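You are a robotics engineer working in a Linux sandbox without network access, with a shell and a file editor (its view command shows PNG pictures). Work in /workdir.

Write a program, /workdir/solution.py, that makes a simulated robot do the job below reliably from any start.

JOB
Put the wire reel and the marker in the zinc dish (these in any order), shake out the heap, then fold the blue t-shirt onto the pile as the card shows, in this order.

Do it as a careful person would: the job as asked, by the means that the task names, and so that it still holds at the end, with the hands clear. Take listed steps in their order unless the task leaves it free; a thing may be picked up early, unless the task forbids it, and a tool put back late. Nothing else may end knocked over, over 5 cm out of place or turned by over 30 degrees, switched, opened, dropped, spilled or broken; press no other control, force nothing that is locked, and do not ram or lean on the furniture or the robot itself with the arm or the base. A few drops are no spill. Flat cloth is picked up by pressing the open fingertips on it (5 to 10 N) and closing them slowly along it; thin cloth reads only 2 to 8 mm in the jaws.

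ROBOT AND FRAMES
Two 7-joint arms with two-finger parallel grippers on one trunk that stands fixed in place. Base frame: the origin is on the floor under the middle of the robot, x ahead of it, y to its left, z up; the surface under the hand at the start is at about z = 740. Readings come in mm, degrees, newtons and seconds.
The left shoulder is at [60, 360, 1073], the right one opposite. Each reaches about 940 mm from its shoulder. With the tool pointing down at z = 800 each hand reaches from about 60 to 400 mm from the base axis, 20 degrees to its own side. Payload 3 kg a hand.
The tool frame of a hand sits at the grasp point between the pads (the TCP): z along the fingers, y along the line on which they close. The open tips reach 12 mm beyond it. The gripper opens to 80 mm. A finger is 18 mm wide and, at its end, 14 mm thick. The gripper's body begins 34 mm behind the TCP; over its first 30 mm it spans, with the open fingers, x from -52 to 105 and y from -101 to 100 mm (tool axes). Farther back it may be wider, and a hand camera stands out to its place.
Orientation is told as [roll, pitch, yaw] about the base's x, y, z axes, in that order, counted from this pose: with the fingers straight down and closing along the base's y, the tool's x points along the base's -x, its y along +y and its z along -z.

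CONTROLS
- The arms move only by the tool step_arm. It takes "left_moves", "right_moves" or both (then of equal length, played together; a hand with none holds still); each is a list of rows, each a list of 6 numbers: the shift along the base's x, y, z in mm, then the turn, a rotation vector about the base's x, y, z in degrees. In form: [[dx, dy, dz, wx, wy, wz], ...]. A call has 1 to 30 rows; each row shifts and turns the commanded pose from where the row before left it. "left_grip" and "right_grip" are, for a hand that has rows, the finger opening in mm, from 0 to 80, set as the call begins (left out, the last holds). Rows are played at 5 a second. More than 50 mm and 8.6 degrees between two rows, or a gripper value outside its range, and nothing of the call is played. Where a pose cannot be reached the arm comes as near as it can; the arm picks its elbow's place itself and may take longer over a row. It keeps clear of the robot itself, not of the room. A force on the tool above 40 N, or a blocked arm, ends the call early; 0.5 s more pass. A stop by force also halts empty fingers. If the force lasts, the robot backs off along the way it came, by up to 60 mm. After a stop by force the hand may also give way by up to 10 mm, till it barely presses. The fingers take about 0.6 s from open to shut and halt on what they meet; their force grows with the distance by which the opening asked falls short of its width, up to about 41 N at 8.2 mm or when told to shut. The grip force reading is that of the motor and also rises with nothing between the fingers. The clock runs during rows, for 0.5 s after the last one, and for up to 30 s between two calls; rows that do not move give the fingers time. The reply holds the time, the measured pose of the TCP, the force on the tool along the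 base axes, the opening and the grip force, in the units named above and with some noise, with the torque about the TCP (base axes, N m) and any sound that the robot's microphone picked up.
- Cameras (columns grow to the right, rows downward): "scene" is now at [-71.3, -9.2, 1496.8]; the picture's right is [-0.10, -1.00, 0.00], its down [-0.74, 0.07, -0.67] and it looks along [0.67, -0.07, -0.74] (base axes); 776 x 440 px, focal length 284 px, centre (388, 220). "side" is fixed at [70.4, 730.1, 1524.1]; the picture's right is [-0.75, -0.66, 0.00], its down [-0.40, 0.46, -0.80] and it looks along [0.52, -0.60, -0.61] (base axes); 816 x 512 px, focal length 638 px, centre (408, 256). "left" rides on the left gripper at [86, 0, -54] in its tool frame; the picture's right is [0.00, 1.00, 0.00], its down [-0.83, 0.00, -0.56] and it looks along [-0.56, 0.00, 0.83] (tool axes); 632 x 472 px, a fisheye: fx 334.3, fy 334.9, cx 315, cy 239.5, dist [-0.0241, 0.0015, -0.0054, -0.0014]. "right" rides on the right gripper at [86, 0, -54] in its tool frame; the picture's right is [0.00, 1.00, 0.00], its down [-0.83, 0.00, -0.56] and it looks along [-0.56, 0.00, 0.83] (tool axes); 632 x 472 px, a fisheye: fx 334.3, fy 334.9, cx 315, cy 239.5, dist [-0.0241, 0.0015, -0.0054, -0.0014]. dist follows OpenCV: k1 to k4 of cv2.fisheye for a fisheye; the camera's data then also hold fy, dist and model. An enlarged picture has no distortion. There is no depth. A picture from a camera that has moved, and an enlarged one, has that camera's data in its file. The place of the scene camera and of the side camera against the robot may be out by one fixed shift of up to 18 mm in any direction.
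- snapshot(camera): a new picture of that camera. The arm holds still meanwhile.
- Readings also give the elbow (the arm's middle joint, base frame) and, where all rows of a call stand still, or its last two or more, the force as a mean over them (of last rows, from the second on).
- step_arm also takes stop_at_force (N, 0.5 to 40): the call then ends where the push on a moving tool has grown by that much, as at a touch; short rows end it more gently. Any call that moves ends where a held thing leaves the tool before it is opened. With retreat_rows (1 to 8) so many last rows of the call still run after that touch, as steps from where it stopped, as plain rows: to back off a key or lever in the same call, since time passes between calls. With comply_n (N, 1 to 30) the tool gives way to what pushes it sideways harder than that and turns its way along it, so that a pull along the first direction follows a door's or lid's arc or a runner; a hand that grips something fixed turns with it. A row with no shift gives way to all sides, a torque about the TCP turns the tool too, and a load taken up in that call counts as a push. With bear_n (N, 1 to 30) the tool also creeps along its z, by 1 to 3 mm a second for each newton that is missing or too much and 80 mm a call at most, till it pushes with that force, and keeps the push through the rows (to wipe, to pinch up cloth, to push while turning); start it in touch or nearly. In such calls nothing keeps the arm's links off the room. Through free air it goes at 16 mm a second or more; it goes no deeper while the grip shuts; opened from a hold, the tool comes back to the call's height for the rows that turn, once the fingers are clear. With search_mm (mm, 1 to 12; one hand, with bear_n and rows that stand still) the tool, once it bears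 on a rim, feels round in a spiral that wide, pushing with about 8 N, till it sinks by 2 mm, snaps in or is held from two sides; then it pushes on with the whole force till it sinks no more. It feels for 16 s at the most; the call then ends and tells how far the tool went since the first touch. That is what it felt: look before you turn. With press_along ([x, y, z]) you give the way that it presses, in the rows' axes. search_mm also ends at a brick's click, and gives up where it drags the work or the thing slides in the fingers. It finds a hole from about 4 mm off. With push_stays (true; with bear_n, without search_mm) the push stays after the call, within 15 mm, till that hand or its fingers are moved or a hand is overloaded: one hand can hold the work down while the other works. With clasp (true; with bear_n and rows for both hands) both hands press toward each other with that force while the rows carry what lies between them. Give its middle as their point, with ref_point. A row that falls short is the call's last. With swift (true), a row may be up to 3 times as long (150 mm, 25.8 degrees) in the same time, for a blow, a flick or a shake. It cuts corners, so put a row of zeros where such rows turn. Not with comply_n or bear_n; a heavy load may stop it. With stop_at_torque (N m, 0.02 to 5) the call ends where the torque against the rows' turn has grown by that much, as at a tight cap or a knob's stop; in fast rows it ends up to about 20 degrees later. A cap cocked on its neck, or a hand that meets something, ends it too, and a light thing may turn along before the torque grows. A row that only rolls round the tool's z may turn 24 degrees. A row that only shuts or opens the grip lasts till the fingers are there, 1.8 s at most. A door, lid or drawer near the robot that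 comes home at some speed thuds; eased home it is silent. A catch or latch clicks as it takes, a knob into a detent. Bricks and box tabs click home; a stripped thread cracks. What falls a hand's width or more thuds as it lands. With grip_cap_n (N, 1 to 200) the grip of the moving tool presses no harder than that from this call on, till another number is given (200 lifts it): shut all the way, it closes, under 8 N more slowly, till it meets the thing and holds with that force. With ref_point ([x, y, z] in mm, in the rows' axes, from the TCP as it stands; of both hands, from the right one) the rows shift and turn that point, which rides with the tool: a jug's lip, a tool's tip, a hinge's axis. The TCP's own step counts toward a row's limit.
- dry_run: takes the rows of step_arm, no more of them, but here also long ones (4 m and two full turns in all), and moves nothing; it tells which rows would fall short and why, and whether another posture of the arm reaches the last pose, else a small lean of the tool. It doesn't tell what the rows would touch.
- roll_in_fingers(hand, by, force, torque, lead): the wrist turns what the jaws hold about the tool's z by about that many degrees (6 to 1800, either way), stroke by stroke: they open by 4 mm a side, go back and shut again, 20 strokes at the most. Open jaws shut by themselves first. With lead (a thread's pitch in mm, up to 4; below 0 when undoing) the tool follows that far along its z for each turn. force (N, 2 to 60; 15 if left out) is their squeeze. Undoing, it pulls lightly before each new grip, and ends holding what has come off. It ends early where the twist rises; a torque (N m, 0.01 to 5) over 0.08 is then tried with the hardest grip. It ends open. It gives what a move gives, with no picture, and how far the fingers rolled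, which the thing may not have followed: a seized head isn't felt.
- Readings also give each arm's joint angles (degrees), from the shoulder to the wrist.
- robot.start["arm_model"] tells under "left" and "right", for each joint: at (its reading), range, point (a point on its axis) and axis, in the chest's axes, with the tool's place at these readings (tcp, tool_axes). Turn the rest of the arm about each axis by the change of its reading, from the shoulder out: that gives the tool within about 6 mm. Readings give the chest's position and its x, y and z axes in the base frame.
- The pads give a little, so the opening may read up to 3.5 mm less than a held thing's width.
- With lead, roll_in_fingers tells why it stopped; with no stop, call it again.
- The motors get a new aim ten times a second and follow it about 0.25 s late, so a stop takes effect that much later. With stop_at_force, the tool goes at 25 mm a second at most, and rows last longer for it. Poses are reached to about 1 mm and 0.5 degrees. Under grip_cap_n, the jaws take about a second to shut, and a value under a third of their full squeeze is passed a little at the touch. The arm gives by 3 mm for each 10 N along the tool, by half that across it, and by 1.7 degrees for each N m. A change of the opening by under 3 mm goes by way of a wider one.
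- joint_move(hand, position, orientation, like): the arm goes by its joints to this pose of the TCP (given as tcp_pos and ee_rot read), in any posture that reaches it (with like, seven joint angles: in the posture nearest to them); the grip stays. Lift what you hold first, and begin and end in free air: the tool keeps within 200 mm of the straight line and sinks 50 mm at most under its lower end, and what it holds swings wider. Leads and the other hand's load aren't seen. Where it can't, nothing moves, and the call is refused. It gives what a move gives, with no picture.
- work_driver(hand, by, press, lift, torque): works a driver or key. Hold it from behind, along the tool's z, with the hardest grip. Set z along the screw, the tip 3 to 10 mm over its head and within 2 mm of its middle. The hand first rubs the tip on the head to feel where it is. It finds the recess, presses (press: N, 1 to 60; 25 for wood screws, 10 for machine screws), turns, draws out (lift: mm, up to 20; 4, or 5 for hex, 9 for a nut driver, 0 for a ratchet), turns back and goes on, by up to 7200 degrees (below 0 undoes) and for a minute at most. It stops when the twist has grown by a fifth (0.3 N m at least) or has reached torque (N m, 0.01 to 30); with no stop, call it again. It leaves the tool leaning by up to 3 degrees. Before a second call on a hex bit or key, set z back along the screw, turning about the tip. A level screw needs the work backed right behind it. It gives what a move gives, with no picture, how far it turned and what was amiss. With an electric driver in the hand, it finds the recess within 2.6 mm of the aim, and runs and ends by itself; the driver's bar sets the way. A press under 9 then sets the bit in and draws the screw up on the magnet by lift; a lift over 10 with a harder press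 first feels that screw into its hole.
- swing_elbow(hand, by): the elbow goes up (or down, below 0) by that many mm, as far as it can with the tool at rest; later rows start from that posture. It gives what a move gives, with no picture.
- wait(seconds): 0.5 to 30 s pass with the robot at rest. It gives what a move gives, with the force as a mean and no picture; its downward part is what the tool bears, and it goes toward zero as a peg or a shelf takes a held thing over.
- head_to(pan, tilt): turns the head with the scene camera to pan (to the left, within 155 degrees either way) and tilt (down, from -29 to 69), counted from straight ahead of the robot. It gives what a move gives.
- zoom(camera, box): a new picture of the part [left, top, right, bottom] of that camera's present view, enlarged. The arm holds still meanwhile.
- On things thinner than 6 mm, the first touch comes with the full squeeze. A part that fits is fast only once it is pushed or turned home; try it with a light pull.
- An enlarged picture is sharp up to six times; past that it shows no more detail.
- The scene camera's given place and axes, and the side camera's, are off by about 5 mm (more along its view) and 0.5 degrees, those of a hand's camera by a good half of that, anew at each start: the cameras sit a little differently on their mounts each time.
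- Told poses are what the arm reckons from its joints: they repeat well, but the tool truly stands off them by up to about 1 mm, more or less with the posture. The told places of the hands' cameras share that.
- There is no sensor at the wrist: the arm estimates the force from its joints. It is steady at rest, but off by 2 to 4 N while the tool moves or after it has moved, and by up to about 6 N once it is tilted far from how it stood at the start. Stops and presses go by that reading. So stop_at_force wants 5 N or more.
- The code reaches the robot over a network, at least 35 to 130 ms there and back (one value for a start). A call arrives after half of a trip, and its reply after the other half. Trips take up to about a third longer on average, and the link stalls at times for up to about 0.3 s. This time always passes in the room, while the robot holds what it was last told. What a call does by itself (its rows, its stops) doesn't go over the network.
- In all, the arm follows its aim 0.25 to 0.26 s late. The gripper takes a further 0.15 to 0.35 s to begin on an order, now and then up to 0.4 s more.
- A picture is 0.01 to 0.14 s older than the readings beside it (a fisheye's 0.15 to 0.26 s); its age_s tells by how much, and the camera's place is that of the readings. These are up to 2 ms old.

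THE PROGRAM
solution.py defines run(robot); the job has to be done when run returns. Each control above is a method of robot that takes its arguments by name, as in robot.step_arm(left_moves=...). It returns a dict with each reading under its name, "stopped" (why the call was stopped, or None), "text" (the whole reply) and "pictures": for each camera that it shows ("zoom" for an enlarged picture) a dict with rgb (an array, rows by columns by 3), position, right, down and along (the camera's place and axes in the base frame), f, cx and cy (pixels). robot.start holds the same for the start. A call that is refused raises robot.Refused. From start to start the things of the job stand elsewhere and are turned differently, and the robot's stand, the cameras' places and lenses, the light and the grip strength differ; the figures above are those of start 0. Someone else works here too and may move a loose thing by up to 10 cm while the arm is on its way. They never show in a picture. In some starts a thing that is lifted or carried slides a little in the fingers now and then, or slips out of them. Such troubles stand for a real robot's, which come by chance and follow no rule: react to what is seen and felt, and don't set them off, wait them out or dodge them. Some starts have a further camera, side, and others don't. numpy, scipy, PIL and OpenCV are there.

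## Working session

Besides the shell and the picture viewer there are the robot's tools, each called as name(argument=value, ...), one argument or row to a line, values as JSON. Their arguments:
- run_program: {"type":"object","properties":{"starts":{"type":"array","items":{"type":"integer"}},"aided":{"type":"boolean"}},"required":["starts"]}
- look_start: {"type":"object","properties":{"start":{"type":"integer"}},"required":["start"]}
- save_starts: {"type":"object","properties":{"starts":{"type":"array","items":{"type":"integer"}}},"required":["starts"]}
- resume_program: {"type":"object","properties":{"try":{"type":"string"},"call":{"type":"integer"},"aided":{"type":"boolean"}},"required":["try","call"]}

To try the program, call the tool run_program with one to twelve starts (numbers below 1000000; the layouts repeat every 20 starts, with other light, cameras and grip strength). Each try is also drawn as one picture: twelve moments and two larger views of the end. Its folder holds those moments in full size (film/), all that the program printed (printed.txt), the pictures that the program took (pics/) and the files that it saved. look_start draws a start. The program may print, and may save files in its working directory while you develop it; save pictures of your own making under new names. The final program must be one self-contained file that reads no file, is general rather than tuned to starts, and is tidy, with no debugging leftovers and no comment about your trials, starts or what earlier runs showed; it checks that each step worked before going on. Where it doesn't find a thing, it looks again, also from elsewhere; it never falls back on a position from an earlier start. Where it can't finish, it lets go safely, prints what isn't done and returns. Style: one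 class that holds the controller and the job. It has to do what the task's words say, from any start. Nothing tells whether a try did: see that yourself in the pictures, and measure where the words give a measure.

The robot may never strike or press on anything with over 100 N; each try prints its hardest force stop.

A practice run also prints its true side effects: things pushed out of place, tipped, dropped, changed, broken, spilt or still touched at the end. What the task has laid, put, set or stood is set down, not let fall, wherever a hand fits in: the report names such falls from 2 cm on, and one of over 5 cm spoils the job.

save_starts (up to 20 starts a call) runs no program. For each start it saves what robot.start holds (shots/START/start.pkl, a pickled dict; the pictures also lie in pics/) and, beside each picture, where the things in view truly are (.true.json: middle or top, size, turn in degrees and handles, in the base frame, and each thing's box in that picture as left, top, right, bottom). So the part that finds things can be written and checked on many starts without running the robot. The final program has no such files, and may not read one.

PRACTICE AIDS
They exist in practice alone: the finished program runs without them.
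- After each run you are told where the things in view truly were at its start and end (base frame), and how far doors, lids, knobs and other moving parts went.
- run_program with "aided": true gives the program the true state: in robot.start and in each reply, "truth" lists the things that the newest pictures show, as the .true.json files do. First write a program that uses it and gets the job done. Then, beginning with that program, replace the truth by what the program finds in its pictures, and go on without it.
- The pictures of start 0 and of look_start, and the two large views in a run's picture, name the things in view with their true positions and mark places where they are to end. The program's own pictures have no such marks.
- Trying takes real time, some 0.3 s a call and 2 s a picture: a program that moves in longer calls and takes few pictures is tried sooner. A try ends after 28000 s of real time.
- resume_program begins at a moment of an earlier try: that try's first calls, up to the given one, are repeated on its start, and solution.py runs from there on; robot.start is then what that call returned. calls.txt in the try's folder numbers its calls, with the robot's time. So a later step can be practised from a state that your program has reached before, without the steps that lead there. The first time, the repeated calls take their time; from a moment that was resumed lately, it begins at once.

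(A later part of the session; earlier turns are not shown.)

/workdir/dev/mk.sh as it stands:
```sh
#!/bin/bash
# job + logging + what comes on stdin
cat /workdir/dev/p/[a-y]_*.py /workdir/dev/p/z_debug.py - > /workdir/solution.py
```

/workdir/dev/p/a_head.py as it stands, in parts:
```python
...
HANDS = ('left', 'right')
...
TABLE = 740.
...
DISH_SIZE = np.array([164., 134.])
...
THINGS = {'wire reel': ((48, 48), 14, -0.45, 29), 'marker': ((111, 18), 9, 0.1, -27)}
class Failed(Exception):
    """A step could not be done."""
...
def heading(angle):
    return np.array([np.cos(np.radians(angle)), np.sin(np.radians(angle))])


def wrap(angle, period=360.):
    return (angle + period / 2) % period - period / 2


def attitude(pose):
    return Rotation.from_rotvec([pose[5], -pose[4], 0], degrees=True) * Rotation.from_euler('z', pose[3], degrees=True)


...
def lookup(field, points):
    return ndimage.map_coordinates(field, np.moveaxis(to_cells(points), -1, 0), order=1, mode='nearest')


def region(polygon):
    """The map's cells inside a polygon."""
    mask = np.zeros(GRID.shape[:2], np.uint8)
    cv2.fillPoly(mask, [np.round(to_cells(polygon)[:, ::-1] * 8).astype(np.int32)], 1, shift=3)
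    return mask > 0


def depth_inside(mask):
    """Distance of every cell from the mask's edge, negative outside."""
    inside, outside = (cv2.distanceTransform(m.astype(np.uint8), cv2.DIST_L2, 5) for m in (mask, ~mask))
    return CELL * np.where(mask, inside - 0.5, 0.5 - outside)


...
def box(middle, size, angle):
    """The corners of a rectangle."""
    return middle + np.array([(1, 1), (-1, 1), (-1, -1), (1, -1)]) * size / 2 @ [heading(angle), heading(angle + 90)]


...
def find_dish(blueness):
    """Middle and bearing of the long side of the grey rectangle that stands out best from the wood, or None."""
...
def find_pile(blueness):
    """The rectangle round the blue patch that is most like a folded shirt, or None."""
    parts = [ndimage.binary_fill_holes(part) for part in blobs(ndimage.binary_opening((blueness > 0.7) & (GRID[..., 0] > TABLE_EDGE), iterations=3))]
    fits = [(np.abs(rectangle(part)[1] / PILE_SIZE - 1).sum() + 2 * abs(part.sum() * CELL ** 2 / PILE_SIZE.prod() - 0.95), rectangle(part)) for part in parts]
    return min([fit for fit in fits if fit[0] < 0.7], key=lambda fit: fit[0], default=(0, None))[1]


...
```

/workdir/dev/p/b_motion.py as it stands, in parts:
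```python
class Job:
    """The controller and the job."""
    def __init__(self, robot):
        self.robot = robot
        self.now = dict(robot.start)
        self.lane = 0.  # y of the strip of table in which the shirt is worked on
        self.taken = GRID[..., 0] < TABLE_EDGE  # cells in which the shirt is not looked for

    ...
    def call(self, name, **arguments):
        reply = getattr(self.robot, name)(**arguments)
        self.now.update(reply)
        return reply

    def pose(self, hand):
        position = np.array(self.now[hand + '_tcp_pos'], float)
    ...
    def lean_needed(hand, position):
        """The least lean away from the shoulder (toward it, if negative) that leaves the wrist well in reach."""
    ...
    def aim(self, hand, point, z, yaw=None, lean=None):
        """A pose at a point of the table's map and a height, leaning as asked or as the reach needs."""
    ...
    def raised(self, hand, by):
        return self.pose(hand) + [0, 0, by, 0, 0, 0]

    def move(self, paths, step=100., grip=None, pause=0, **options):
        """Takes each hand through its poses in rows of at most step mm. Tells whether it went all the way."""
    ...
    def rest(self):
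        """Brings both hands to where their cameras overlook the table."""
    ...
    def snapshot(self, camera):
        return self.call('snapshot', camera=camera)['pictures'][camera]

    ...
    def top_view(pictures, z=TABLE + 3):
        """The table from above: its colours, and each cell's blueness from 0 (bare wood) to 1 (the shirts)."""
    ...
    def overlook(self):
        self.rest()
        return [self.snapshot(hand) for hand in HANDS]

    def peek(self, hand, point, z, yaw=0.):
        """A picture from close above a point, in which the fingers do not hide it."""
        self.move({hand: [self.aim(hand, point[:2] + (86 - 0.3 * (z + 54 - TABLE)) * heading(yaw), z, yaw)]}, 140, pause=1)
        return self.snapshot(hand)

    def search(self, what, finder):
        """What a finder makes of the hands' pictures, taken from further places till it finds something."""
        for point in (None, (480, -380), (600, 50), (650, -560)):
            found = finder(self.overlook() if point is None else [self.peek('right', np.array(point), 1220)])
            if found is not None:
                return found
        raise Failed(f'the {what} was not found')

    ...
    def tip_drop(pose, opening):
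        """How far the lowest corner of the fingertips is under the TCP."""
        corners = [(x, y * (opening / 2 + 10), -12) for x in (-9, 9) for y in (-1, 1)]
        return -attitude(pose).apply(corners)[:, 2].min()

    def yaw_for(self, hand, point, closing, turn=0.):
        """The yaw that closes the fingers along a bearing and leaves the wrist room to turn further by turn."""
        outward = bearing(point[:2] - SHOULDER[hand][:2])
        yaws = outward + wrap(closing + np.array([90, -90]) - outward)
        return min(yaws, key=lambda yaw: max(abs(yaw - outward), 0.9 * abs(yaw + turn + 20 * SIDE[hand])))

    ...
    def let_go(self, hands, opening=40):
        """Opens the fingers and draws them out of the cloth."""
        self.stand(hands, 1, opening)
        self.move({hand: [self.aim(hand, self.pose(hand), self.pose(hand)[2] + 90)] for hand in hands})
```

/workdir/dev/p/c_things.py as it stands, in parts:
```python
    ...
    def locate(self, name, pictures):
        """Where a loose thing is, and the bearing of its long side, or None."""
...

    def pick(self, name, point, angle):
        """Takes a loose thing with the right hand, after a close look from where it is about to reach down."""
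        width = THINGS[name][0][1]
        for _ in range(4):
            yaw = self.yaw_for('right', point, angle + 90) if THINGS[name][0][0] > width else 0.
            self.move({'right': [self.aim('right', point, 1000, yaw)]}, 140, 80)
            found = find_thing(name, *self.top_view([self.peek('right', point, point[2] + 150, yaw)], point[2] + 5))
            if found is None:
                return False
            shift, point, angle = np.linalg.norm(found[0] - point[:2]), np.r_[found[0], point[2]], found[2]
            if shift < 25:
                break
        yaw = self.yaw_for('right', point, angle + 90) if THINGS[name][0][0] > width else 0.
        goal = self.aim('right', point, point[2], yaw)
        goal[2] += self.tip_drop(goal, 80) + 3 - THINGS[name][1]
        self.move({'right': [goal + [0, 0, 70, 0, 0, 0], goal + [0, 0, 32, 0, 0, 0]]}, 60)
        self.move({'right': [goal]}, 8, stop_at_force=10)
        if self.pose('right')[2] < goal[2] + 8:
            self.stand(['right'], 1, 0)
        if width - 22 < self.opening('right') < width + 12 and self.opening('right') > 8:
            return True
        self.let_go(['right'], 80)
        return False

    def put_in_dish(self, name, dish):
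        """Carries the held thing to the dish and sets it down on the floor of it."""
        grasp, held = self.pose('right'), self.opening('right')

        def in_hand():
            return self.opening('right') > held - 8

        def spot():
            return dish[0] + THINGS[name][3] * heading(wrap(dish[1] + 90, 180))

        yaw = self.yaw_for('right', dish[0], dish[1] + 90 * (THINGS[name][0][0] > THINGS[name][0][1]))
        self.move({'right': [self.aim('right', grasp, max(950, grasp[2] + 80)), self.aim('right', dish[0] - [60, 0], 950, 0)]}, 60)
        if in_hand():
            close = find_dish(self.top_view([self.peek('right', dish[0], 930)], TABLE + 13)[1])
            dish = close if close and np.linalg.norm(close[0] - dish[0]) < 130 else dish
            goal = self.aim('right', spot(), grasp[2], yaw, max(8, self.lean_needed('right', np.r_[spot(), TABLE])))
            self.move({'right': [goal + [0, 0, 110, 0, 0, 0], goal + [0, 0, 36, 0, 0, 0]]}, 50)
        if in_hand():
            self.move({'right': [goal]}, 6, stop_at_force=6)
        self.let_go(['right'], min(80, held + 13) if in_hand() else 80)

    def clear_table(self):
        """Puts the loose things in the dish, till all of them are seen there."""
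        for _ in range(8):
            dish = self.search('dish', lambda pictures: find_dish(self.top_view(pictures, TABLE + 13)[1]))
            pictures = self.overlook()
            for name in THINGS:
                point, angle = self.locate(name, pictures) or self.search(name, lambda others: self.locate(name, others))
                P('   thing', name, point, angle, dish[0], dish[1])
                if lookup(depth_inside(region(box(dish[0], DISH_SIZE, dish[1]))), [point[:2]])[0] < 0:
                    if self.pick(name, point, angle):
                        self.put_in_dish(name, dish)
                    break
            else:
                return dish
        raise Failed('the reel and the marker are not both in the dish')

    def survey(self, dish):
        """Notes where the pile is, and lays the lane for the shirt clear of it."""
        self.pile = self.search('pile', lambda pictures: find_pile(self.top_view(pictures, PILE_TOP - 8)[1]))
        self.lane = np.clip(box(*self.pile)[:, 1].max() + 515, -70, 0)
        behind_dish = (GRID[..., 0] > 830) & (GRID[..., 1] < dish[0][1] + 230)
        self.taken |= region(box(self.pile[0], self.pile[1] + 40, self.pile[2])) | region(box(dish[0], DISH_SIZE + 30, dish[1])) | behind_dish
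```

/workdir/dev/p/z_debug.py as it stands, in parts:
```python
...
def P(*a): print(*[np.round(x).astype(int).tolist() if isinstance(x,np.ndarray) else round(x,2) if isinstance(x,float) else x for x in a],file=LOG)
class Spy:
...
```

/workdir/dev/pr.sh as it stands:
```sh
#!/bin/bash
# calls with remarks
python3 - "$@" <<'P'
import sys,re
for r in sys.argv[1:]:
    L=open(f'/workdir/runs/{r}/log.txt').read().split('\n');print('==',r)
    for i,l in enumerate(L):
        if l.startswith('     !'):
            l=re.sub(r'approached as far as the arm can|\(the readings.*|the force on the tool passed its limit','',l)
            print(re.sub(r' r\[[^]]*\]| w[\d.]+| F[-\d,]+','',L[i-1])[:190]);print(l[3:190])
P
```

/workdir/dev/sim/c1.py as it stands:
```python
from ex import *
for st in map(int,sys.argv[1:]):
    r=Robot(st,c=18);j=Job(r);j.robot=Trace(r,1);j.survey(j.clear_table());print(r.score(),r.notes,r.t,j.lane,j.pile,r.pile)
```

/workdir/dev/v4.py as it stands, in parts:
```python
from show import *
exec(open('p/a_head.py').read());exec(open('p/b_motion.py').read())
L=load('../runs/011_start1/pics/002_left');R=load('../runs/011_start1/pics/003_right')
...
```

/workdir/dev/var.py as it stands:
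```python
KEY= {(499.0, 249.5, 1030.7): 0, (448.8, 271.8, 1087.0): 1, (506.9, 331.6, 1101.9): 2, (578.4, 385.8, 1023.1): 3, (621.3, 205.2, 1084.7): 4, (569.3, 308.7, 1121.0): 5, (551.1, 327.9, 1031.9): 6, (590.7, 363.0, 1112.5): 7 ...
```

```bash
cd /workdir/dev; ./pr.sh 015_start{0,1,2,3,4,6,13,19} | grep -v '^     !' | cut -c1-150; grep -h 'pile \|^[0-9]' ../runs/015_start*/log.txt | grep -v '^#'; sed 's/ q\[[^]]*\]//g' ../runs/015_start1/log.txt | cut -c1-130 | head -44
```

```text
== 015_start0
#16 t22.0|35 put_in_dish<clear_table 7  r:784,-619,763 q[-21,60,2,72,-2,39,-18]
  ! stopped in row 7 (right hand): the force on the tool changed by as much as was asked; the commanded pose now lies on the row's line, as far along 
#34 t43.8|70 put_in_dish<clear_table 7  r:731,-622,766 q[-3,54,-21,88,30,34,51]
  ! stopped in row 7 (right hand): the force on the tool changed by as much as was asked; the commanded pose now lies on the row's line, as far along 
#54 t68.3|121  14  r:469,-477,762 q[48,38,-52,148,-36,10,-52]
  ! stopped in row 10 (right hand):  at 40 N 
== 015_start1
#13 t17.7|28 peek<put_in_dish 2  r:766,-532,930 q[-15,40,2,80,-2,60,-12]
  ! heard: thud / stopped in row 2 (right hand): the held thing left the tool; the commanded pose is now the measured one
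#33 t40.4|65 put_in_dish<clear_table 7  r:728,-528,786 q[4,47,-19,99,26,31,60]
  ! stopped in row 3 (right hand): the force on the tool changed by as much as was asked; the commanded pose now lies on the row's line, as far along 
#47 t52.7|95  10  r:438,-592,791 q[4,22,-33,150,-19,5,82]
  ! stopped in row 3 (right hand):  at 40 N 
#53 t61.0|106  8  r:438,-403,759 q[46,28,-41,150,-53,21,-31]
  ! stopped in row 4 (right hand):  at 40 N 
== 015_start2
#16 t21.9|36 put_in_dish<clear_table 6  r:779,-522,763 q[-13,54,0,84,0,33,-12]
  ! stopped in row 6 (right hand): the force on the tool changed by as much as was asked; the commanded pose now lies on the row's line, as far along 
#34 t44.3|74 put_in_dish<clear_table 7  r:726,-517,761 q[6,50,-20,98,30,29,58]
  ! stopped in row 7 (right hand): the force on the tool changed by as much as was asked; the commanded pose now lies on the row's line, as far along 
#47 t56.5|103  5  r:457,-618,792 q[4,25,-33,146,-4,7,69]
  ! stopped in row 5 (right hand):  at 40 N 
#48 t57.8|105  10  r:457,-604,791 q[7,25,-34,147,-4,6,71]
  ! stopped in row 4 (right hand):  at 40 N 
#54 t67.7|120  11  r:459,-459,758 q[48,37,-50,151,-22,5,-65]
  ! stopped in row 10 (right hand):  at 40 N 
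== 015_start3
#16 t19.4|33 put_in_dish<clear_table 7  r:786,-515,762 q[-15,56,4,82,-5,34,-9]
  ! stopped in row 7 (right hand): the force on the tool changed by as much as was asked; the commanded pose now lies on the row's line, as far along 
#47 t54.3|94 put_in_dish<clear_table 6  r:728,-530,762 q[7,51,-23,97,34,30,55]
  ! stopped in row 6 (right hand): the force on the tool changed by as much as was asked; the commanded pose now lies on the row's line, as far along 
#60 t67.6|120  5  r:460,-615,793 q[6,25,-33,145,0,7,67]
  ! stopped in row 4 (right hand):  at 40 N 
#61 t68.6|122  10  r:460,-610,793 q[7,25,-33,146,0,7,67]
  ! stopped in row 3 (right hand):  at 40 N 
#67 t76.2|134  14  r:461,-422,763 q[51,34,-46,147,-47,21,-36]
  ! stopped in row 5 (right hand):  at 40 N 
== 015_start4
#16 t21.8|36 put_in_dish<clear_table 7  r:784,-723,763 q[-28,66,2,64,-2,34,-25]
  ! stopped in row 7 (right hand): the force on the tool changed by as much as was asked; the commanded pose now lies on the row's line, as far along 
#28 t34.0|57 pick<clear_table 4  r:430,-506,770 q[-3,19,-12,153,26,10,-117]
  ! stopped in row 3 (right hand): the force on the tool changed by as much as was asked; the commanded pose now lies on the row's line, as far along 
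#46 t56.3|96 put_in_dish<clear_table 7  r:728,-716,763 q[3,70,-44,74,56,49,37]
  ! stopped in row 7 (right hand): the force on the tool changed by as much as was asked; the commanded pose now lies on the row's line, as far along 
#60 t76.0|129  5  r:445,-819,791 q[-20,37,-26,122,18,14,33]
  ! stopped in row 5 (right hand):  at 40 N 
#67 t87.6|151  14  r:444,-566,758 q[23,35,-46,142,-77,10,-28]
  ! stopped in row 8 (right hand):  at 40 N 
== 015_start6
#29 t36.1|58 put_in_dish<clear_table 7  r:787,-522,762 q[-16,56,4,81,-5,35,-10]
  ! stopped in row 7 (right hand): the force on the tool changed by as much as was asked; the commanded pose now lies on the row's line, as far along 
#47 t60.2|103 put_in_dish<clear_table 7  r:736,-523,761 q[-20,49,6,96,-9,28,82]
  ! stopped in row 7 (right hand): the force on the tool changed by as much as was asked; the commanded pose now lies on the row's line, as far along 
#61 t75.1|137  10  r:465,-526,790 q[-17,18,-8,146,-51,15,116]
  ! stopped in row 10 (right hand):  at 40 N 
== 015_start13
#16 t21.0|39 put_in_dish<clear_table 7  r:779,-531,762 q[-13,55,0,84,0,34,-13]
  ! stopped in row 7 (right hand): the force on the tool changed by as much as was asked; the commanded pose now lies on the row's line, as far along 
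#34 t42.9|80 put_in_dish<clear_table 7  r:728,-520,761 q[-9,48,-5,99,7,26,72]
  ! stopped in row 7 (right hand): the force on the tool changed by as much as was asked; the commanded pose now lies on the row's line, as far along 
#47 t53.7|105  5  r:446,-605,793 q[-16,20,-18,146,-44,10,100]
  ! stopped in row 3 (right hand):  at 40 N 
#48 t54.8|107  10  r:446,-599,792 q[-15,20,-18,146,-44,10,101]
  ! stopped in row 3 (right hand):  at 40 N 
#54 t63.9|120  8  r:444,-420,758 q[17,23,-18,147,-70,30,-23]
  ! stopped in row 4 (right hand):  at 40 N 
== 015_start19
#29 t32.4|116 put_in_dish<clear_table 7  r:786,-513,762 q[-13,56,2,82,-2,34,-11]
  ! stopped in row 7 (right hand): the force on the tool changed by as much as was asked; the commanded pose now lies on the row's line, as far along 
#47 t54.0|156 put_in_dish<clear_table 7  r:733,-516,760 q[8,52,-23,96,34,30,56]
  ! stopped in row 7 (right hand): the force on the tool changed by as much as was asked; the commanded pose now lies on the row's line, as far along 
#61 t66.6|181  5  r:454,-616,792 q[-18,21,-16,144,-40,10,96]
  ! stopped in row 4 (right hand):  at 40 N 
#62 t67.8|185  10  r:454,-603,791 q[-16,21,-18,144,-41,10,98]
  ! stopped in row 4 (right hand):  at 40 N 
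#68 t76.9|199  14  r:454,-460,767 q[9,23,-14,145,-75,35,-23]
  ! stopped in row 11 (right hand):  at 40 N 
   pile start [466, -679] [341, 272] 0.64 [([472.0, -676.0, 769.0], -89.0)]
   pile pulled [467, -588] [339, 270] 0.0 [([474.0, -588.0, 769.0], -89.0)]
35 757 8
   pile pushed [468, -632] [339, 270] 2.27 [([476.0, -631.0, 769.0], -88.0)]
   pile start [436, -556] [338, 267] -0.02 [([451.0, -552.0, 769.0], -89.0)]
   pile pulled [437, -551] [336, 267] -0.0 [([451.0, -549.0, 769.0], -89.0)]
35 757 15
   pile pushed [439, -563] [337, 267] 1.66 [([453.0, -563.0, 769.0], -88.0)]
   pile start [446, -563] [345, 273] -1.64 [([457.0, -558.0, 769.0], -91.0)]
   pile pulled [444, -561] [345, 273] -1.7 [([457.0, -557.0, 769.0], -91.0)]
35 757 15
   pile pushed [448, -586] [344, 274] 1.36 [([462.0, -581.0, 769.0], -88.0)]
   pile start [454, -574] [342, 271] -0.59 [([463.0, -572.0, 769.0], -90.0)]
   pile pulled [453, -570] [342, 272] -0.57 [([463.0, -569.0, 769.0], -90.0)]
40 762 8
   pile pushed [458, -608] [341, 270] 0.27 [([467.0, -608.0, 769.0], -90.0)]
   pile start [458, -575] [338, 269] 1.74 [([472.0, -576.0, 769.0], -88.0)]
   pile pulled [458, -569] [338, 269] 1.44 [([472.0, -571.0, 769.0], -88.0)]
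30 756 10
   pile pushed [458, -603] [336, 266] 0.59 [([474.0, -607.0, 769.0], -89.0)]
   pile start [461, -573] [346, 275] 0.83 [([472.0, -576.0, 769.0], -89.0)]
   pile pulled [461, -572] [344, 275] 1.17 [([473.0, -575.0, 769.0], -89.0)]
40 762 8
   pile pushed [462, -577] [345, 275] 1.3 [([473.0, -580.0, 769.0], -88.0)]
   pile start [445, -776] [342, 273] 3.1 [([459.0, -774.0, 769.0], -87.0)]
   pile pulled [443, -692] [339, 270] 3.3 [([460.0, -690.0, 769.0], -87.0)]
35 757 8
   pile pushed [442, -727] [341, 270] 1.53 [([459.0, -725.0, 769.0], -88.0)]
   pile start [463, -576] [338, 270] 0.64 [([472.0, -576.0, 769.0], -89.0)]
   pile pulled [464, -494] [339, 268] 0.38 [([475.0, -495.0, 769.0], -89.0)]
30 756 10
   pile pushed [465, -584] [337, 270] 2.41 [([476.0, -585.0, 769.0], -88.0)]
#1 t1.8|2 rest<overlook 5  l:330,210,1400 F0,0,2 w80.0 r[0,0,0] r:330,-210,1400 F-1,0,0 w80.0 r[0,0,0]
#2 t0.0|4 overlook<search snapshot left
     shirt 503,-147,743 477,-43,742 621,-134,752 436,-122,741 527,56,744 top 884 open 0.12
#3 t0.0|6 overlook<search snapshot right
#4 t0.0|8 overlook<clear_table snapshot left
#5 t0.0|9 overlook<clear_table snapshot right
   thing wire reel [409, 133, 754] 65.36 [752, -532] 90
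#6 t4.9|11 pick<clear_table 4  r:410,133,1000 F-1,0,0 w80.0 r[0,0,0]
#7 t6.6|13 peek<pick 2  r:430,133,904 F-1,1,0 w80.0 r[0,0,0]
#8 t0.0|15 peek<pick snapshot right
#9 t8.0|16 pick<clear_table 3  r:408,139,787 F0,-1,0 w80.0 r[0,0,0]
#10 t9.8|18 pick<clear_table 5  r:409,137,755 F-1,0,1 w80.0 r[0,0,0]
#11 t11.5|19 pick<clear_table 1  r:409,137,755 F-1,0,0 w46.7 r[0,0,0]
#12 t16.2|26 put_in_dish<clear_table 17  r:692,-532,951 F0,0,-2 w46.7 r[0,0,0]
#13 t17.7|28 peek<put_in_dish 2  r:766,-532,930 F0,0,0 w0.0 r[0,0,0]
     ! heard: thud / stopped in row 2 (right hand): the held thing left the tool; the commanded pose is now the measured one
#14 t0.0|30 peek<put_in_dish snapshot right
#15 t20.3|32 put_in_dish<clear_table 4  r:776,-529,790 F0,1,0 w0.0 r[-2,-8,0]
#16 t21.9|33 let_go<put_in_dish 1  r:776,-528,790 F0,1,0 w79.7 r[-2,-8,0]
#17 t22.6|35 let_go<put_in_dish 1  r:775,-528,878 F0,0,-1 w79.7 r[0,0,0]
#18 t25.1|37 rest<overlook 8  l:329,211,1400 F0,0,3 w80.0 r[0,0,0] r:330,-210,1402 F1,0,0 w79.7 r[0,0,0]
#19 t0.0|39 overlook<search snapshot left
#20 t0.0|40 overlook<search snapshot right
#21 t0.0|42 overlook<clear_table snapshot left
#22 t0.0|44 overlook<clear_table snapshot right
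   thing wire reel [748, -555, 754] -34.98 [748, -532] 90
   thing marker [455, -292, 749] 56.61 [748, -532] 90
#23 t27.7|45 pick<clear_table 4  r:455,-292,1000 F0,-1,0 w79.7 r[0,1,56]
#24 t28.7|46 peek<pick 2  r:468,-273,900 F0,0,0 w79.7 r[0,0,57]
#25 t0.0|48 peek<pick snapshot right
#26 t30.0|49 pick<clear_table 3  r:457,-292,788 F-1,0,1 w79.7 r[0,0,57]
#27 t31.9|51 pick<clear_table 5  r:456,-292,754 F0,0,0 w79.7 r[0,0,57]
#28 t33.2|52 pick<clear_table 1  r:456,-292,754 F0,0,-1 w17.3 r[0,0,57]
#29 t35.8|56 put_in_dish<clear_table 10  r:688,-533,950 F-1,0,0 w17.3 r[0,0,0]
#30 t36.8|58 peek<put_in_dish 2  r:760,-531,929 F0,0,-1 w17.3 r[0,0,0]
#31 t0.0|59 peek<put_in_dish snapshot right
#32 t39.2|63 put_in_dish<clear_table 7  r:728,-528,792 F-1,0,1 w17.3 r[8,-2,-90]
#33 t40.4|65 put_in_dish<clear_table 7  r:728,-528,786 F0,-1,2 w17.3 r[8,-2,-90]
     ! stopped in row 3 (right hand): the force on the tool changed by as much as was asked; the commanded pose now lies on the ro
#34 t41.6|67 let_go<put_in_dish 1  r:727,-528,786 F0,-1,1 w30.4 r[8,-2,-90]
#35 t42.4|68 let_go<put_in_dish 1  r:727,-528,874 F0,0,-1 w30.4 r[0,0,-90]
#36 t44.5|70 rest<overlook 8  l:329,212,1401 F0,0,2 w80.0 r[0,0,0] r:330,-210,1402 F0,0,1 w80.0 r[0,0,0]
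#37 t0.0|72 overlook<search snapshot left
#38 t0.0|73 overlook<search snapshot right
```

```bash
cd /workdir/dev; for s in 3 4 6 19; do echo == $s; grep -v 'snapshot\|shirt' ../runs/015_start$s/log.txt | sed 's/ q\[[^]]*\]//g; s/ r\[[^]]*\]//g; s/ l:[^r]*r:/ r:/' | cut -c1-110 | sed -n '2,22p'; done; grep -h folded ../runs/007_start15/log.txt ../runs/007_start15/printed.txt | cut -c1-420 | head -3
```

```text
== 3
   thing wire reel [457, 197, 754] 63.34 [752, -525] 90
#6 t4.2|10 pick<clear_table 5  r:455,197,1002 F0,1,1 w80.0
#7 t5.3|11 peek<pick 2  r:479,197,903 F-1,1,-2 w80.0
#9 t6.7|14 pick<clear_table 3  r:456,188,786 F0,2,0 w80.0
#10 t8.5|16 pick<clear_table 4  r:456,189,756 F-1,3,0 w80.0
#11 t10.4|18 pick<clear_table 1  r:456,189,756 F0,3,1 w41.6
#12 t14.3|25 put_in_dish<clear_table 17  r:692,-526,951 F0,3,-2 w41.6
#13 t15.5|27 peek<put_in_dish 2  r:766,-523,929 F0,2,-2 w41.6
#15 t17.3|31 put_in_dish<clear_table 4  r:787,-516,793 F1,4,-2 w41.6
#16 t19.4|33 put_in_dish<clear_table 7  r:786,-515,762 F0,4,1 w41.6
     ! stopped in row 7 (right hand): the force on the tool changed by as much as was asked; the commanded pos
#17 t20.3|34 let_go<put_in_dish 1  r:786,-515,762 F0,5,1 w54.6
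#18 t21.1|35 let_go<put_in_dish 1  r:786,-515,851 F1,2,-1 w54.6
#19 t23.5|39 rest<overlook 8  r:331,-210,1402 F-1,3,-1 w79.6
   thing wire reel [796, -519, 754] -25.63 [755, -522] 90
   thing marker [462, -298, 749] 73.83 [755, -522] 90
#24 t25.9|47 pick<clear_table 4  r:462,-297,1000 F0,3,-1 w79.6
#25 t26.8|47 peek<pick 2  r:468,-276,899 F0,1,-2 w79.6
#27 t28.1|51 pick<clear_table 3  r:464,-304,787 F-1,1,0 w79.6
#28 t29.9|53 pick<clear_table 5  r:465,-304,754 F0,1,2 w79.6
#29 t31.5|54 pick<clear_table 1  r:465,-304,754 F0,1,2 w0.0
== 4
   thing wire reel [449, -32, 754] 45.66 [752, -725] 90
#6 t4.8|10 pick<clear_table 4  r:448,-32,1000 F0,-1,1 w79.9
#7 t6.6|12 peek<pick 2  r:471,-33,905 F0,0,0 w79.9
#9 t8.2|16 pick<clear_table 3  r:454,-34,787 F0,0,-1 w79.9
#10 t10.8|18 pick<clear_table 5  r:453,-33,754 F-1,-1,0 w79.9
#11 t12.6|20 pick<clear_table 1  r:453,-33,754 F-1,0,0 w46.9
#12 t16.6|27 put_in_dish<clear_table 17  r:693,-725,951 F0,-1,0 w46.9
#13 t17.7|28 peek<put_in_dish 2  r:766,-723,928 F0,0,-2 w46.9
#15 t19.6|33 put_in_dish<clear_table 4  r:784,-723,791 F-1,-1,-2 w46.9
#16 t21.8|36 put_in_dish<clear_table 7  r:784,-723,763 F0,-2,1 w46.9
     ! stopped in row 7 (right hand): the force on the tool changed by as much as was asked; the commanded pos
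#17 t23.1|37 let_go<put_in_dish 1  r:784,-723,764 F0,-2,3 w59.7
#18 t24.2|39 let_go<put_in_dish 1  r:784,-723,852 F-1,-1,-1 w59.7
#19 t27.0|42 rest<overlook 9  r:330,-210,1400 F1,0,0 w79.9
   thing wire reel [790, -724, 754] -47.82 [752, -720] 90
   thing marker [423, -505, 749] 75.96 [752, -720] 90
#24 t29.8|50 pick<clear_table 4  r:422,-503,1001 F-1,1,1 w79.9
#25 t30.9|52 peek<pick 2  r:430,-484,898 F-1,-1,0 w79.9
#27 t32.3|55 pick<clear_table 3  r:430,-506,786 F1,0,0 w79.9
#28 t34.0|57 pick<clear_table 4  r:430,-506,770 F-1,-2,2 w79.9
     ! stopped in row 3 (right hand): the force on the tool changed by as much as was asked; the commanded pos
== 6
   thing wire reel [361, 178, 754] 75.96 [750, -522] 90
#6 t5.4|11 pick<clear_table 4  r:361,177,1000 F0,3,1 w80.0
#7 t7.2|14 peek<pick 2  r:382,179,903 F-1,2,2 w80.0
#9 t8.7|17 pick<clear_table 3  r:363,182,788 F-1,2,1 w80.0
#10 t10.6|19 pick<clear_table 5  r:363,180,755 F0,3,2 w80.0
#11 t12.3|20 pick<clear_table 1  r:363,180,755 F0,3,1 w0.0
#12 t13.8|22 let_go<pick 1  r:363,180,755 F0,3,1 w80.0
#13 t14.8|22 let_go<pick 1  r:363,180,844 F1,0,1 w80.0
#14 t17.0|24 rest<overlook 7  r:329,-210,1400 F-1,2,2 w80.0
   thing wire reel [442, 176, 754] 63.3 [750, -525] 90
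#19 t19.9|34 pick<clear_table 5  r:442,176,1000 F-2,2,0 w80.0
#20 t21.0|34 peek<pick 2  r:463,176,903 F-2,1,2 w80.0
#22 t22.5|37 pick<clear_table 3  r:442,180,788 F0,2,2 w80.0
#23 t24.4|39 pick<clear_table 5  r:442,178,755 F0,1,2 w80.0
#24 t26.4|41 pick<clear_table 1  r:442,178,755 F0,2,2 w46.8
#25 t30.6|48 put_in_dish<clear_table 17  r:690,-526,950 F-1,1,-1 w41.5
#26 t31.8|51 peek<put_in_dish 2  r:763,-524,930 F-1,2,0 w41.5
#28 t33.9|56 put_in_dish<clear_table 4  r:787,-523,791 F0,0,-1 w41.5
#29 t36.1|58 put_in_dish<clear_table 7  r:787,-522,762 F0,2,2 w41.5
     ! stopped in row 7 (right hand): the force on the tool changed by as much as was asked; the commanded pos
#30 t37.3|60 let_go<put_in_dish 1  r:787,-522,762 F0,2,3 w59.5
== 19
   thing wire reel [451, 154, 754] 61.17 [758, -512] 90
#6 t4.0|10 pick<clear_table 4  r:450,153,1001 F-1,0,0 w80.1
#7 t4.9|11 peek<pick 2  r:472,154,903 F0,1,1 w80.1
#9 t6.3|14 pick<clear_table 3  r:456,152,788 F0,0,-1 w80.1
#10 t8.2|15 pick<clear_table 5  r:456,151,754 F0,0,1 w80.1
#11 t9.7|17 pick<clear_table 1  r:456,151,754 F0,0,0 w0.0
#12 t11.1|18 let_go<pick 1  r:456,151,754 F0,0,0 w80.1
#13 t12.0|20 let_go<pick 1  r:456,151,845 F0,2,0 w80.1
#14 t14.1|22 rest<overlook 7  r:330,-210,1400 F0,1,-1 w80.1
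   thing wire reel [518, 121, 754] 49.93 [758, -512] 90
#19 t16.3|31 pick<clear_table 4  r:518,121,1001 F0,0,0 w80.1
#20 t17.4|32 peek<pick 2  r:539,122,902 F0,1,0 w80.1
#22 t18.7|39 pick<clear_table 3  r:521,122,788 F0,-1,0 w80.1
#23 t20.6|59 pick<clear_table 5  r:522,121,755 F-1,0,0 w80.1
#24 t22.4|77 pick<clear_table 1  r:522,121,755 F0,-1,2 w41.6
#25 t26.7|105 put_in_dish<clear_table 15  r:697,-511,950 F0,0,-2 w41.6
#26 t27.7|108 peek<put_in_dish 2  r:770,-512,929 F-1,0,-2 w41.6
#28 t30.3|113 put_in_dish<clear_table 4  r:786,-515,792 F0,1,-2 w41.6
#29 t32.4|116 put_in_dish<clear_table 7  r:786,-513,762 F-2,1,0 w41.6
     ! stopped in row 7 (right hand): the force on the tool changed by as much as was asked; the commanded pos
#30 t34.0|119 let_go<put_in_dish 1  r:786,-513,762 F-1,1,0 w54.6
[{'name': 'folded blue t-shirt', 'centre': [472.0, -576.0, 769.0], 'size': [286.0, 372.0, 20.0], 'yaw': -89.0, 'tilt': 0, 'foot_top_z': [760.0, 779.0]}, {'name': 'folded blue t-shirt', 'centre': [490.0, -571.0, 749.0], 'size': [286.0, 372.0, 20.0], 'yaw': -91.0, 'tilt': 0, 'foot_top_z': [736.0, 762.0]}]
[{'name': 'folded blue t-shirt', 'centre': [473.0, -576.0, 769.0], 'size': [286.0, 372.0, 20.0], 'yaw': -89.0, 'tilt': 0, 'foot_top_z': [760.0, 779.0]}, {'name': 'folded blue t-shirt', 'centre': [490.0, -571.0, 749.0], 'size': [286.0, 372.0, 20.0], 'yaw': -91.0, 'tilt': 0, 'foot_top_z': [736.0, 762.0]}]
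[{'name': 'folded blue t-shirt', 'centre': [473.0, -608.0, 769.0], 'size': [286.0, 372.0, 20.0], 'yaw': -90.0, 'tilt': 0, 'foot_top_z': [760.0, 779.0]}, {'name': 'folded blue t-shirt', 'centre': [490.0, -605.0, 749.0], 'size': [286.0, 372.0, 20.0], 'yaw': -91.0, 'tilt': 0, 'foot_top_z': [736.0, 762.0]}]
```

```bash
cd /workdir/dev; python3 - <<'E'
s=open('p/c_things.py').read()
a=s.index('    def put_in_dish');b=s.index('    def survey')
s=s[:a]+'''    def put_in_dish(self, name, dish):
        """Carries the held thing to the dish, low over its rim, and sets it down in it. Tells whether it stayed in the hand."""
        grasp, held = self.pose('right'), self.opening('right')
        yaw = self.yaw_for('right', dish[0], dish[1] + 90 * (THINGS[name][0][0] > THINGS[name][0][1]))

        def carried(poses, step, **options):
            self.move({'right': poses}, step, **options)
            return self.opening('right') > held - 9

        beside = dish[0] + [-25, 150]
        high = max(950 if grasp[1] > beside[1] + 250 else 870, grasp[2] + 60)
        kept = carried([self.aim('right', grasp, high), self.aim('right', beside, high, 0), self.aim('right', beside, 900, 0)], 70, pause=1)
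        if kept:
            close = find_dish(self.top_view([self.snapshot('right')], TABLE + 13)[1])
            dish = close if close and np.linalg.norm(close[0] - dish[0]) < 130 else dish
            spot = dish[0] + THINGS[name][3] * heading(wrap(dish[1] + 90, 180))
            goal = self.aim('right', spot, grasp[2], yaw, max(8, self.lean_needed('right', np.r_[spot, TABLE])))
            over = goal + [0, 0, 44, 0, 0, 0]
            kept = carried([np.r_[beside, over[2:]], over], 45) and carried([goal], 6, stop_at_force=6) and self.pose('right')[2] < goal[2] + 22
        self.let_go(['right'], min(80, held + 13))
        return kept

    def clear_table(self):
        """Puts the loose things in the dish, till each has been set down there and is seen there."""
        fallen = set()
        for _ in range(10):
            dish = self.search('dish', lambda pictures: find_dish(self.top_view(pictures, TABLE + 13)[1]))
            inside = depth_inside(region(box(dish[0], DISH_SIZE, dish[1])))
            for name in THINGS:
                point, angle = self.search(name, lambda pictures: self.locate(name, pictures))
                P('   thing', name, point, angle, dish[0], dish[1])
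                in_dish = lookup(inside, [point[:2]])[0] > 0
                if name in fallen or not in_dish:
                    fallen.discard(name)
                    if self.pick(name, point + [0, 0, 4 * in_dish], angle, 18 if in_dish else 60) and not self.put_in_dish(name, dish):
                        fallen.add(name)
                    break
            else:
                return dish
        raise Failed('the reel and the marker are not both in the dish')

'''+s[b:]
s=s.replace("def pick(self, name, point, angle):","def pick(self, name, point, angle, clearance):").replace('''        width = THINGS[name][0][1]
''','''        length, width = THINGS[name][0]
        opening = min(80, width + clearance)
''').replace("THINGS[name][0][0] > width","length > width").replace("self.tip_drop(goal, 80)","self.tip_drop(goal, opening)").replace("goal + [0, 0, 32, 0, 0, 0]]}, 60)","goal + [0, 0, 32, 0, 0, 0]]}, 60, opening)").replace("self.let_go(['right'], 80)","self.let_go(['right'], opening)")
open('p/c_things.py','w').write(s)
s=open('p/b_motion.py').read()
s=s.replace('''        self.rest()
        return [self.snapshot(hand) for hand in HANDS]
''','''        """The hands' pictures of the whole table."""
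        self.rest()
        if not self.overview:
            self.overview = [self.snapshot(hand) for hand in HANDS]
        return self.overview
''').replace('''        self.now.update(reply)
''','''        self.now.update(reply)
        if name != 'snapshot':
            self.overview = None
''').replace('''        self.lane = 0.''','''        self.overview = None  # the pictures of the table, if nothing has moved since they were taken
        self.lane = 0.''')
open('p/b_motion.py','w').write(s)
E
cat > expC.py <<'E'
def run(robot):
    r=Spy(robot);j=Job(r);st=KEY[tuple(robot.start['left_tcp_pos'])];h='right'
    try:
        j.survey(j.clear_table())
    except Failed as e: P('FAILED',e);return
    def pile(tag):
        p=find_pile(j.top_view([j.peek(h,j.pile[0],1200)],776)[1]);j.pile=p
        P('   pile',tag,*p,[(t['centre'],t['yaw']) for t in r.truth if 'folded' in t['name']]);return p[0]
    k=[1,5,7,8,9,10,11,4].index(st)
    yaw,lean,depth,step=[(0,(12,0),2,6),(0,(12,0),4,6),(0,(12,0),3,12),(90,(0,-15),2,6),(90,(0,-15),4,6),(0,(0,0),2,6),(-90,(0,-15),3,12),(0,(12,0),2,12)][k];P('VAR',yaw,lean,depth,step)
    c=pile('start')
    p=j.aim(h,c[:2]+[10,0],802,yaw,lean);j.move({h:[j.aim(h,p,950,yaw,lean),p]},grip=78);j.move({h:[j.raised(h,-20)]},2,stop_at_force=5)
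    j.move({h:[j.raised(h,-depth)]},pause=2)
    for _ in range(4): j.move({h:[j.pose(h)+[0,24,0,0,0,0]]},step,pause=0) if 0 else j.call('step_arm',right_moves=[[0,step,0,0,0,0]]*(24//step))
    j.move({h:[j.raised(h,120)]});c=pile('pulled')
    lean,z,step,yaw,lx=[(35,757,4,90,0),(30,756,4,90,0),(30,756,10,90,12),(35,760,6,90,12),(25,755,6,90,0),(25,755,6,90,12),(30,756,6,90,0),(30,756,6,90,0)][k];P('VAR',lean,z,step,lx)
    L=(lx,-lean);y=c[1]+140+30;p=j.aim(h,(c[0]+10,y),z,90,(0,-lean))
    if lx:
        R=Rotation.from_euler('z',lx,degrees=True)*attitude(p);p=j.aim(h,p,z,90+lx,lean*heading(-90+lx))
    j.move({h:[p+[0,0,190,0,0,0],p+[0,0,30,0,0,0]]},grip=0 if lx else 78);j.move({h:[p]},15)
    for _ in range(4): j.call('step_arm',right_moves=[[0,-step,0,0,0,0]]*(24//step))
    j.move({h:[j.pose(h)+[0,30,0,0,0,0],j.raised(h,150)+[0,30,0,0,0,0]]});pile('pushed')
E
(cat var.py; echo; cat expC.py) | ./mk.sh; cd sim; python3 c1.py 4 | cut -c1-100 | tail -22
```

```text
#10 12 carried<put_in_dish r:737,-565,900
#12 14 carried<put_in_dish r:791,-715,799
#13 17 carried<put_in_dish r:791,-715,759
#14 18 let_go<put_in_dish r:791,-715,759 set wire reel fall -0
#15 19 let_go<put_in_dish r:791,-715,849
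#16 21 rest<overlook l:330,210,1400 r:330,-210,1400
   thing wire reel [801, -714, 754] -45.3 [762, -715] 90
   thing marker [433, -498, 749] 76.0 [762, -715] 90
#19 23 pick<clear_table r:433,-498,1000
#20 24 peek<pick r:438,-476,899
#22 25 pick<clear_table r:428,-500,787
#23 27 pick<clear_table r:428,-500,755
#24 28 pick<clear_table r:428,-500,755
#25 31 carried<put_in_dish r:738,-565,900
#27 33 carried<put_in_dish r:736,-715,799
#28 36 carried<put_in_dish r:736,-715,755
#29 36 let_go<put_in_dish r:736,-715,755 set marker fall -4
#30 37 let_go<put_in_dish r:736,-715,845
#31 40 rest<overlook l:330,210,1400 r:330,-210,1400
   thing wire reel [801, -714, 754] -45.0 [762, -715] 90
   thing marker [743, -712, 749] -88.6 [762, -715] 90
{'far': -55, 'near': -97, 'left': 482, 'right': -547, 'top': 103, 'printup': -0.1, 'neck': [-2.0, 52
```

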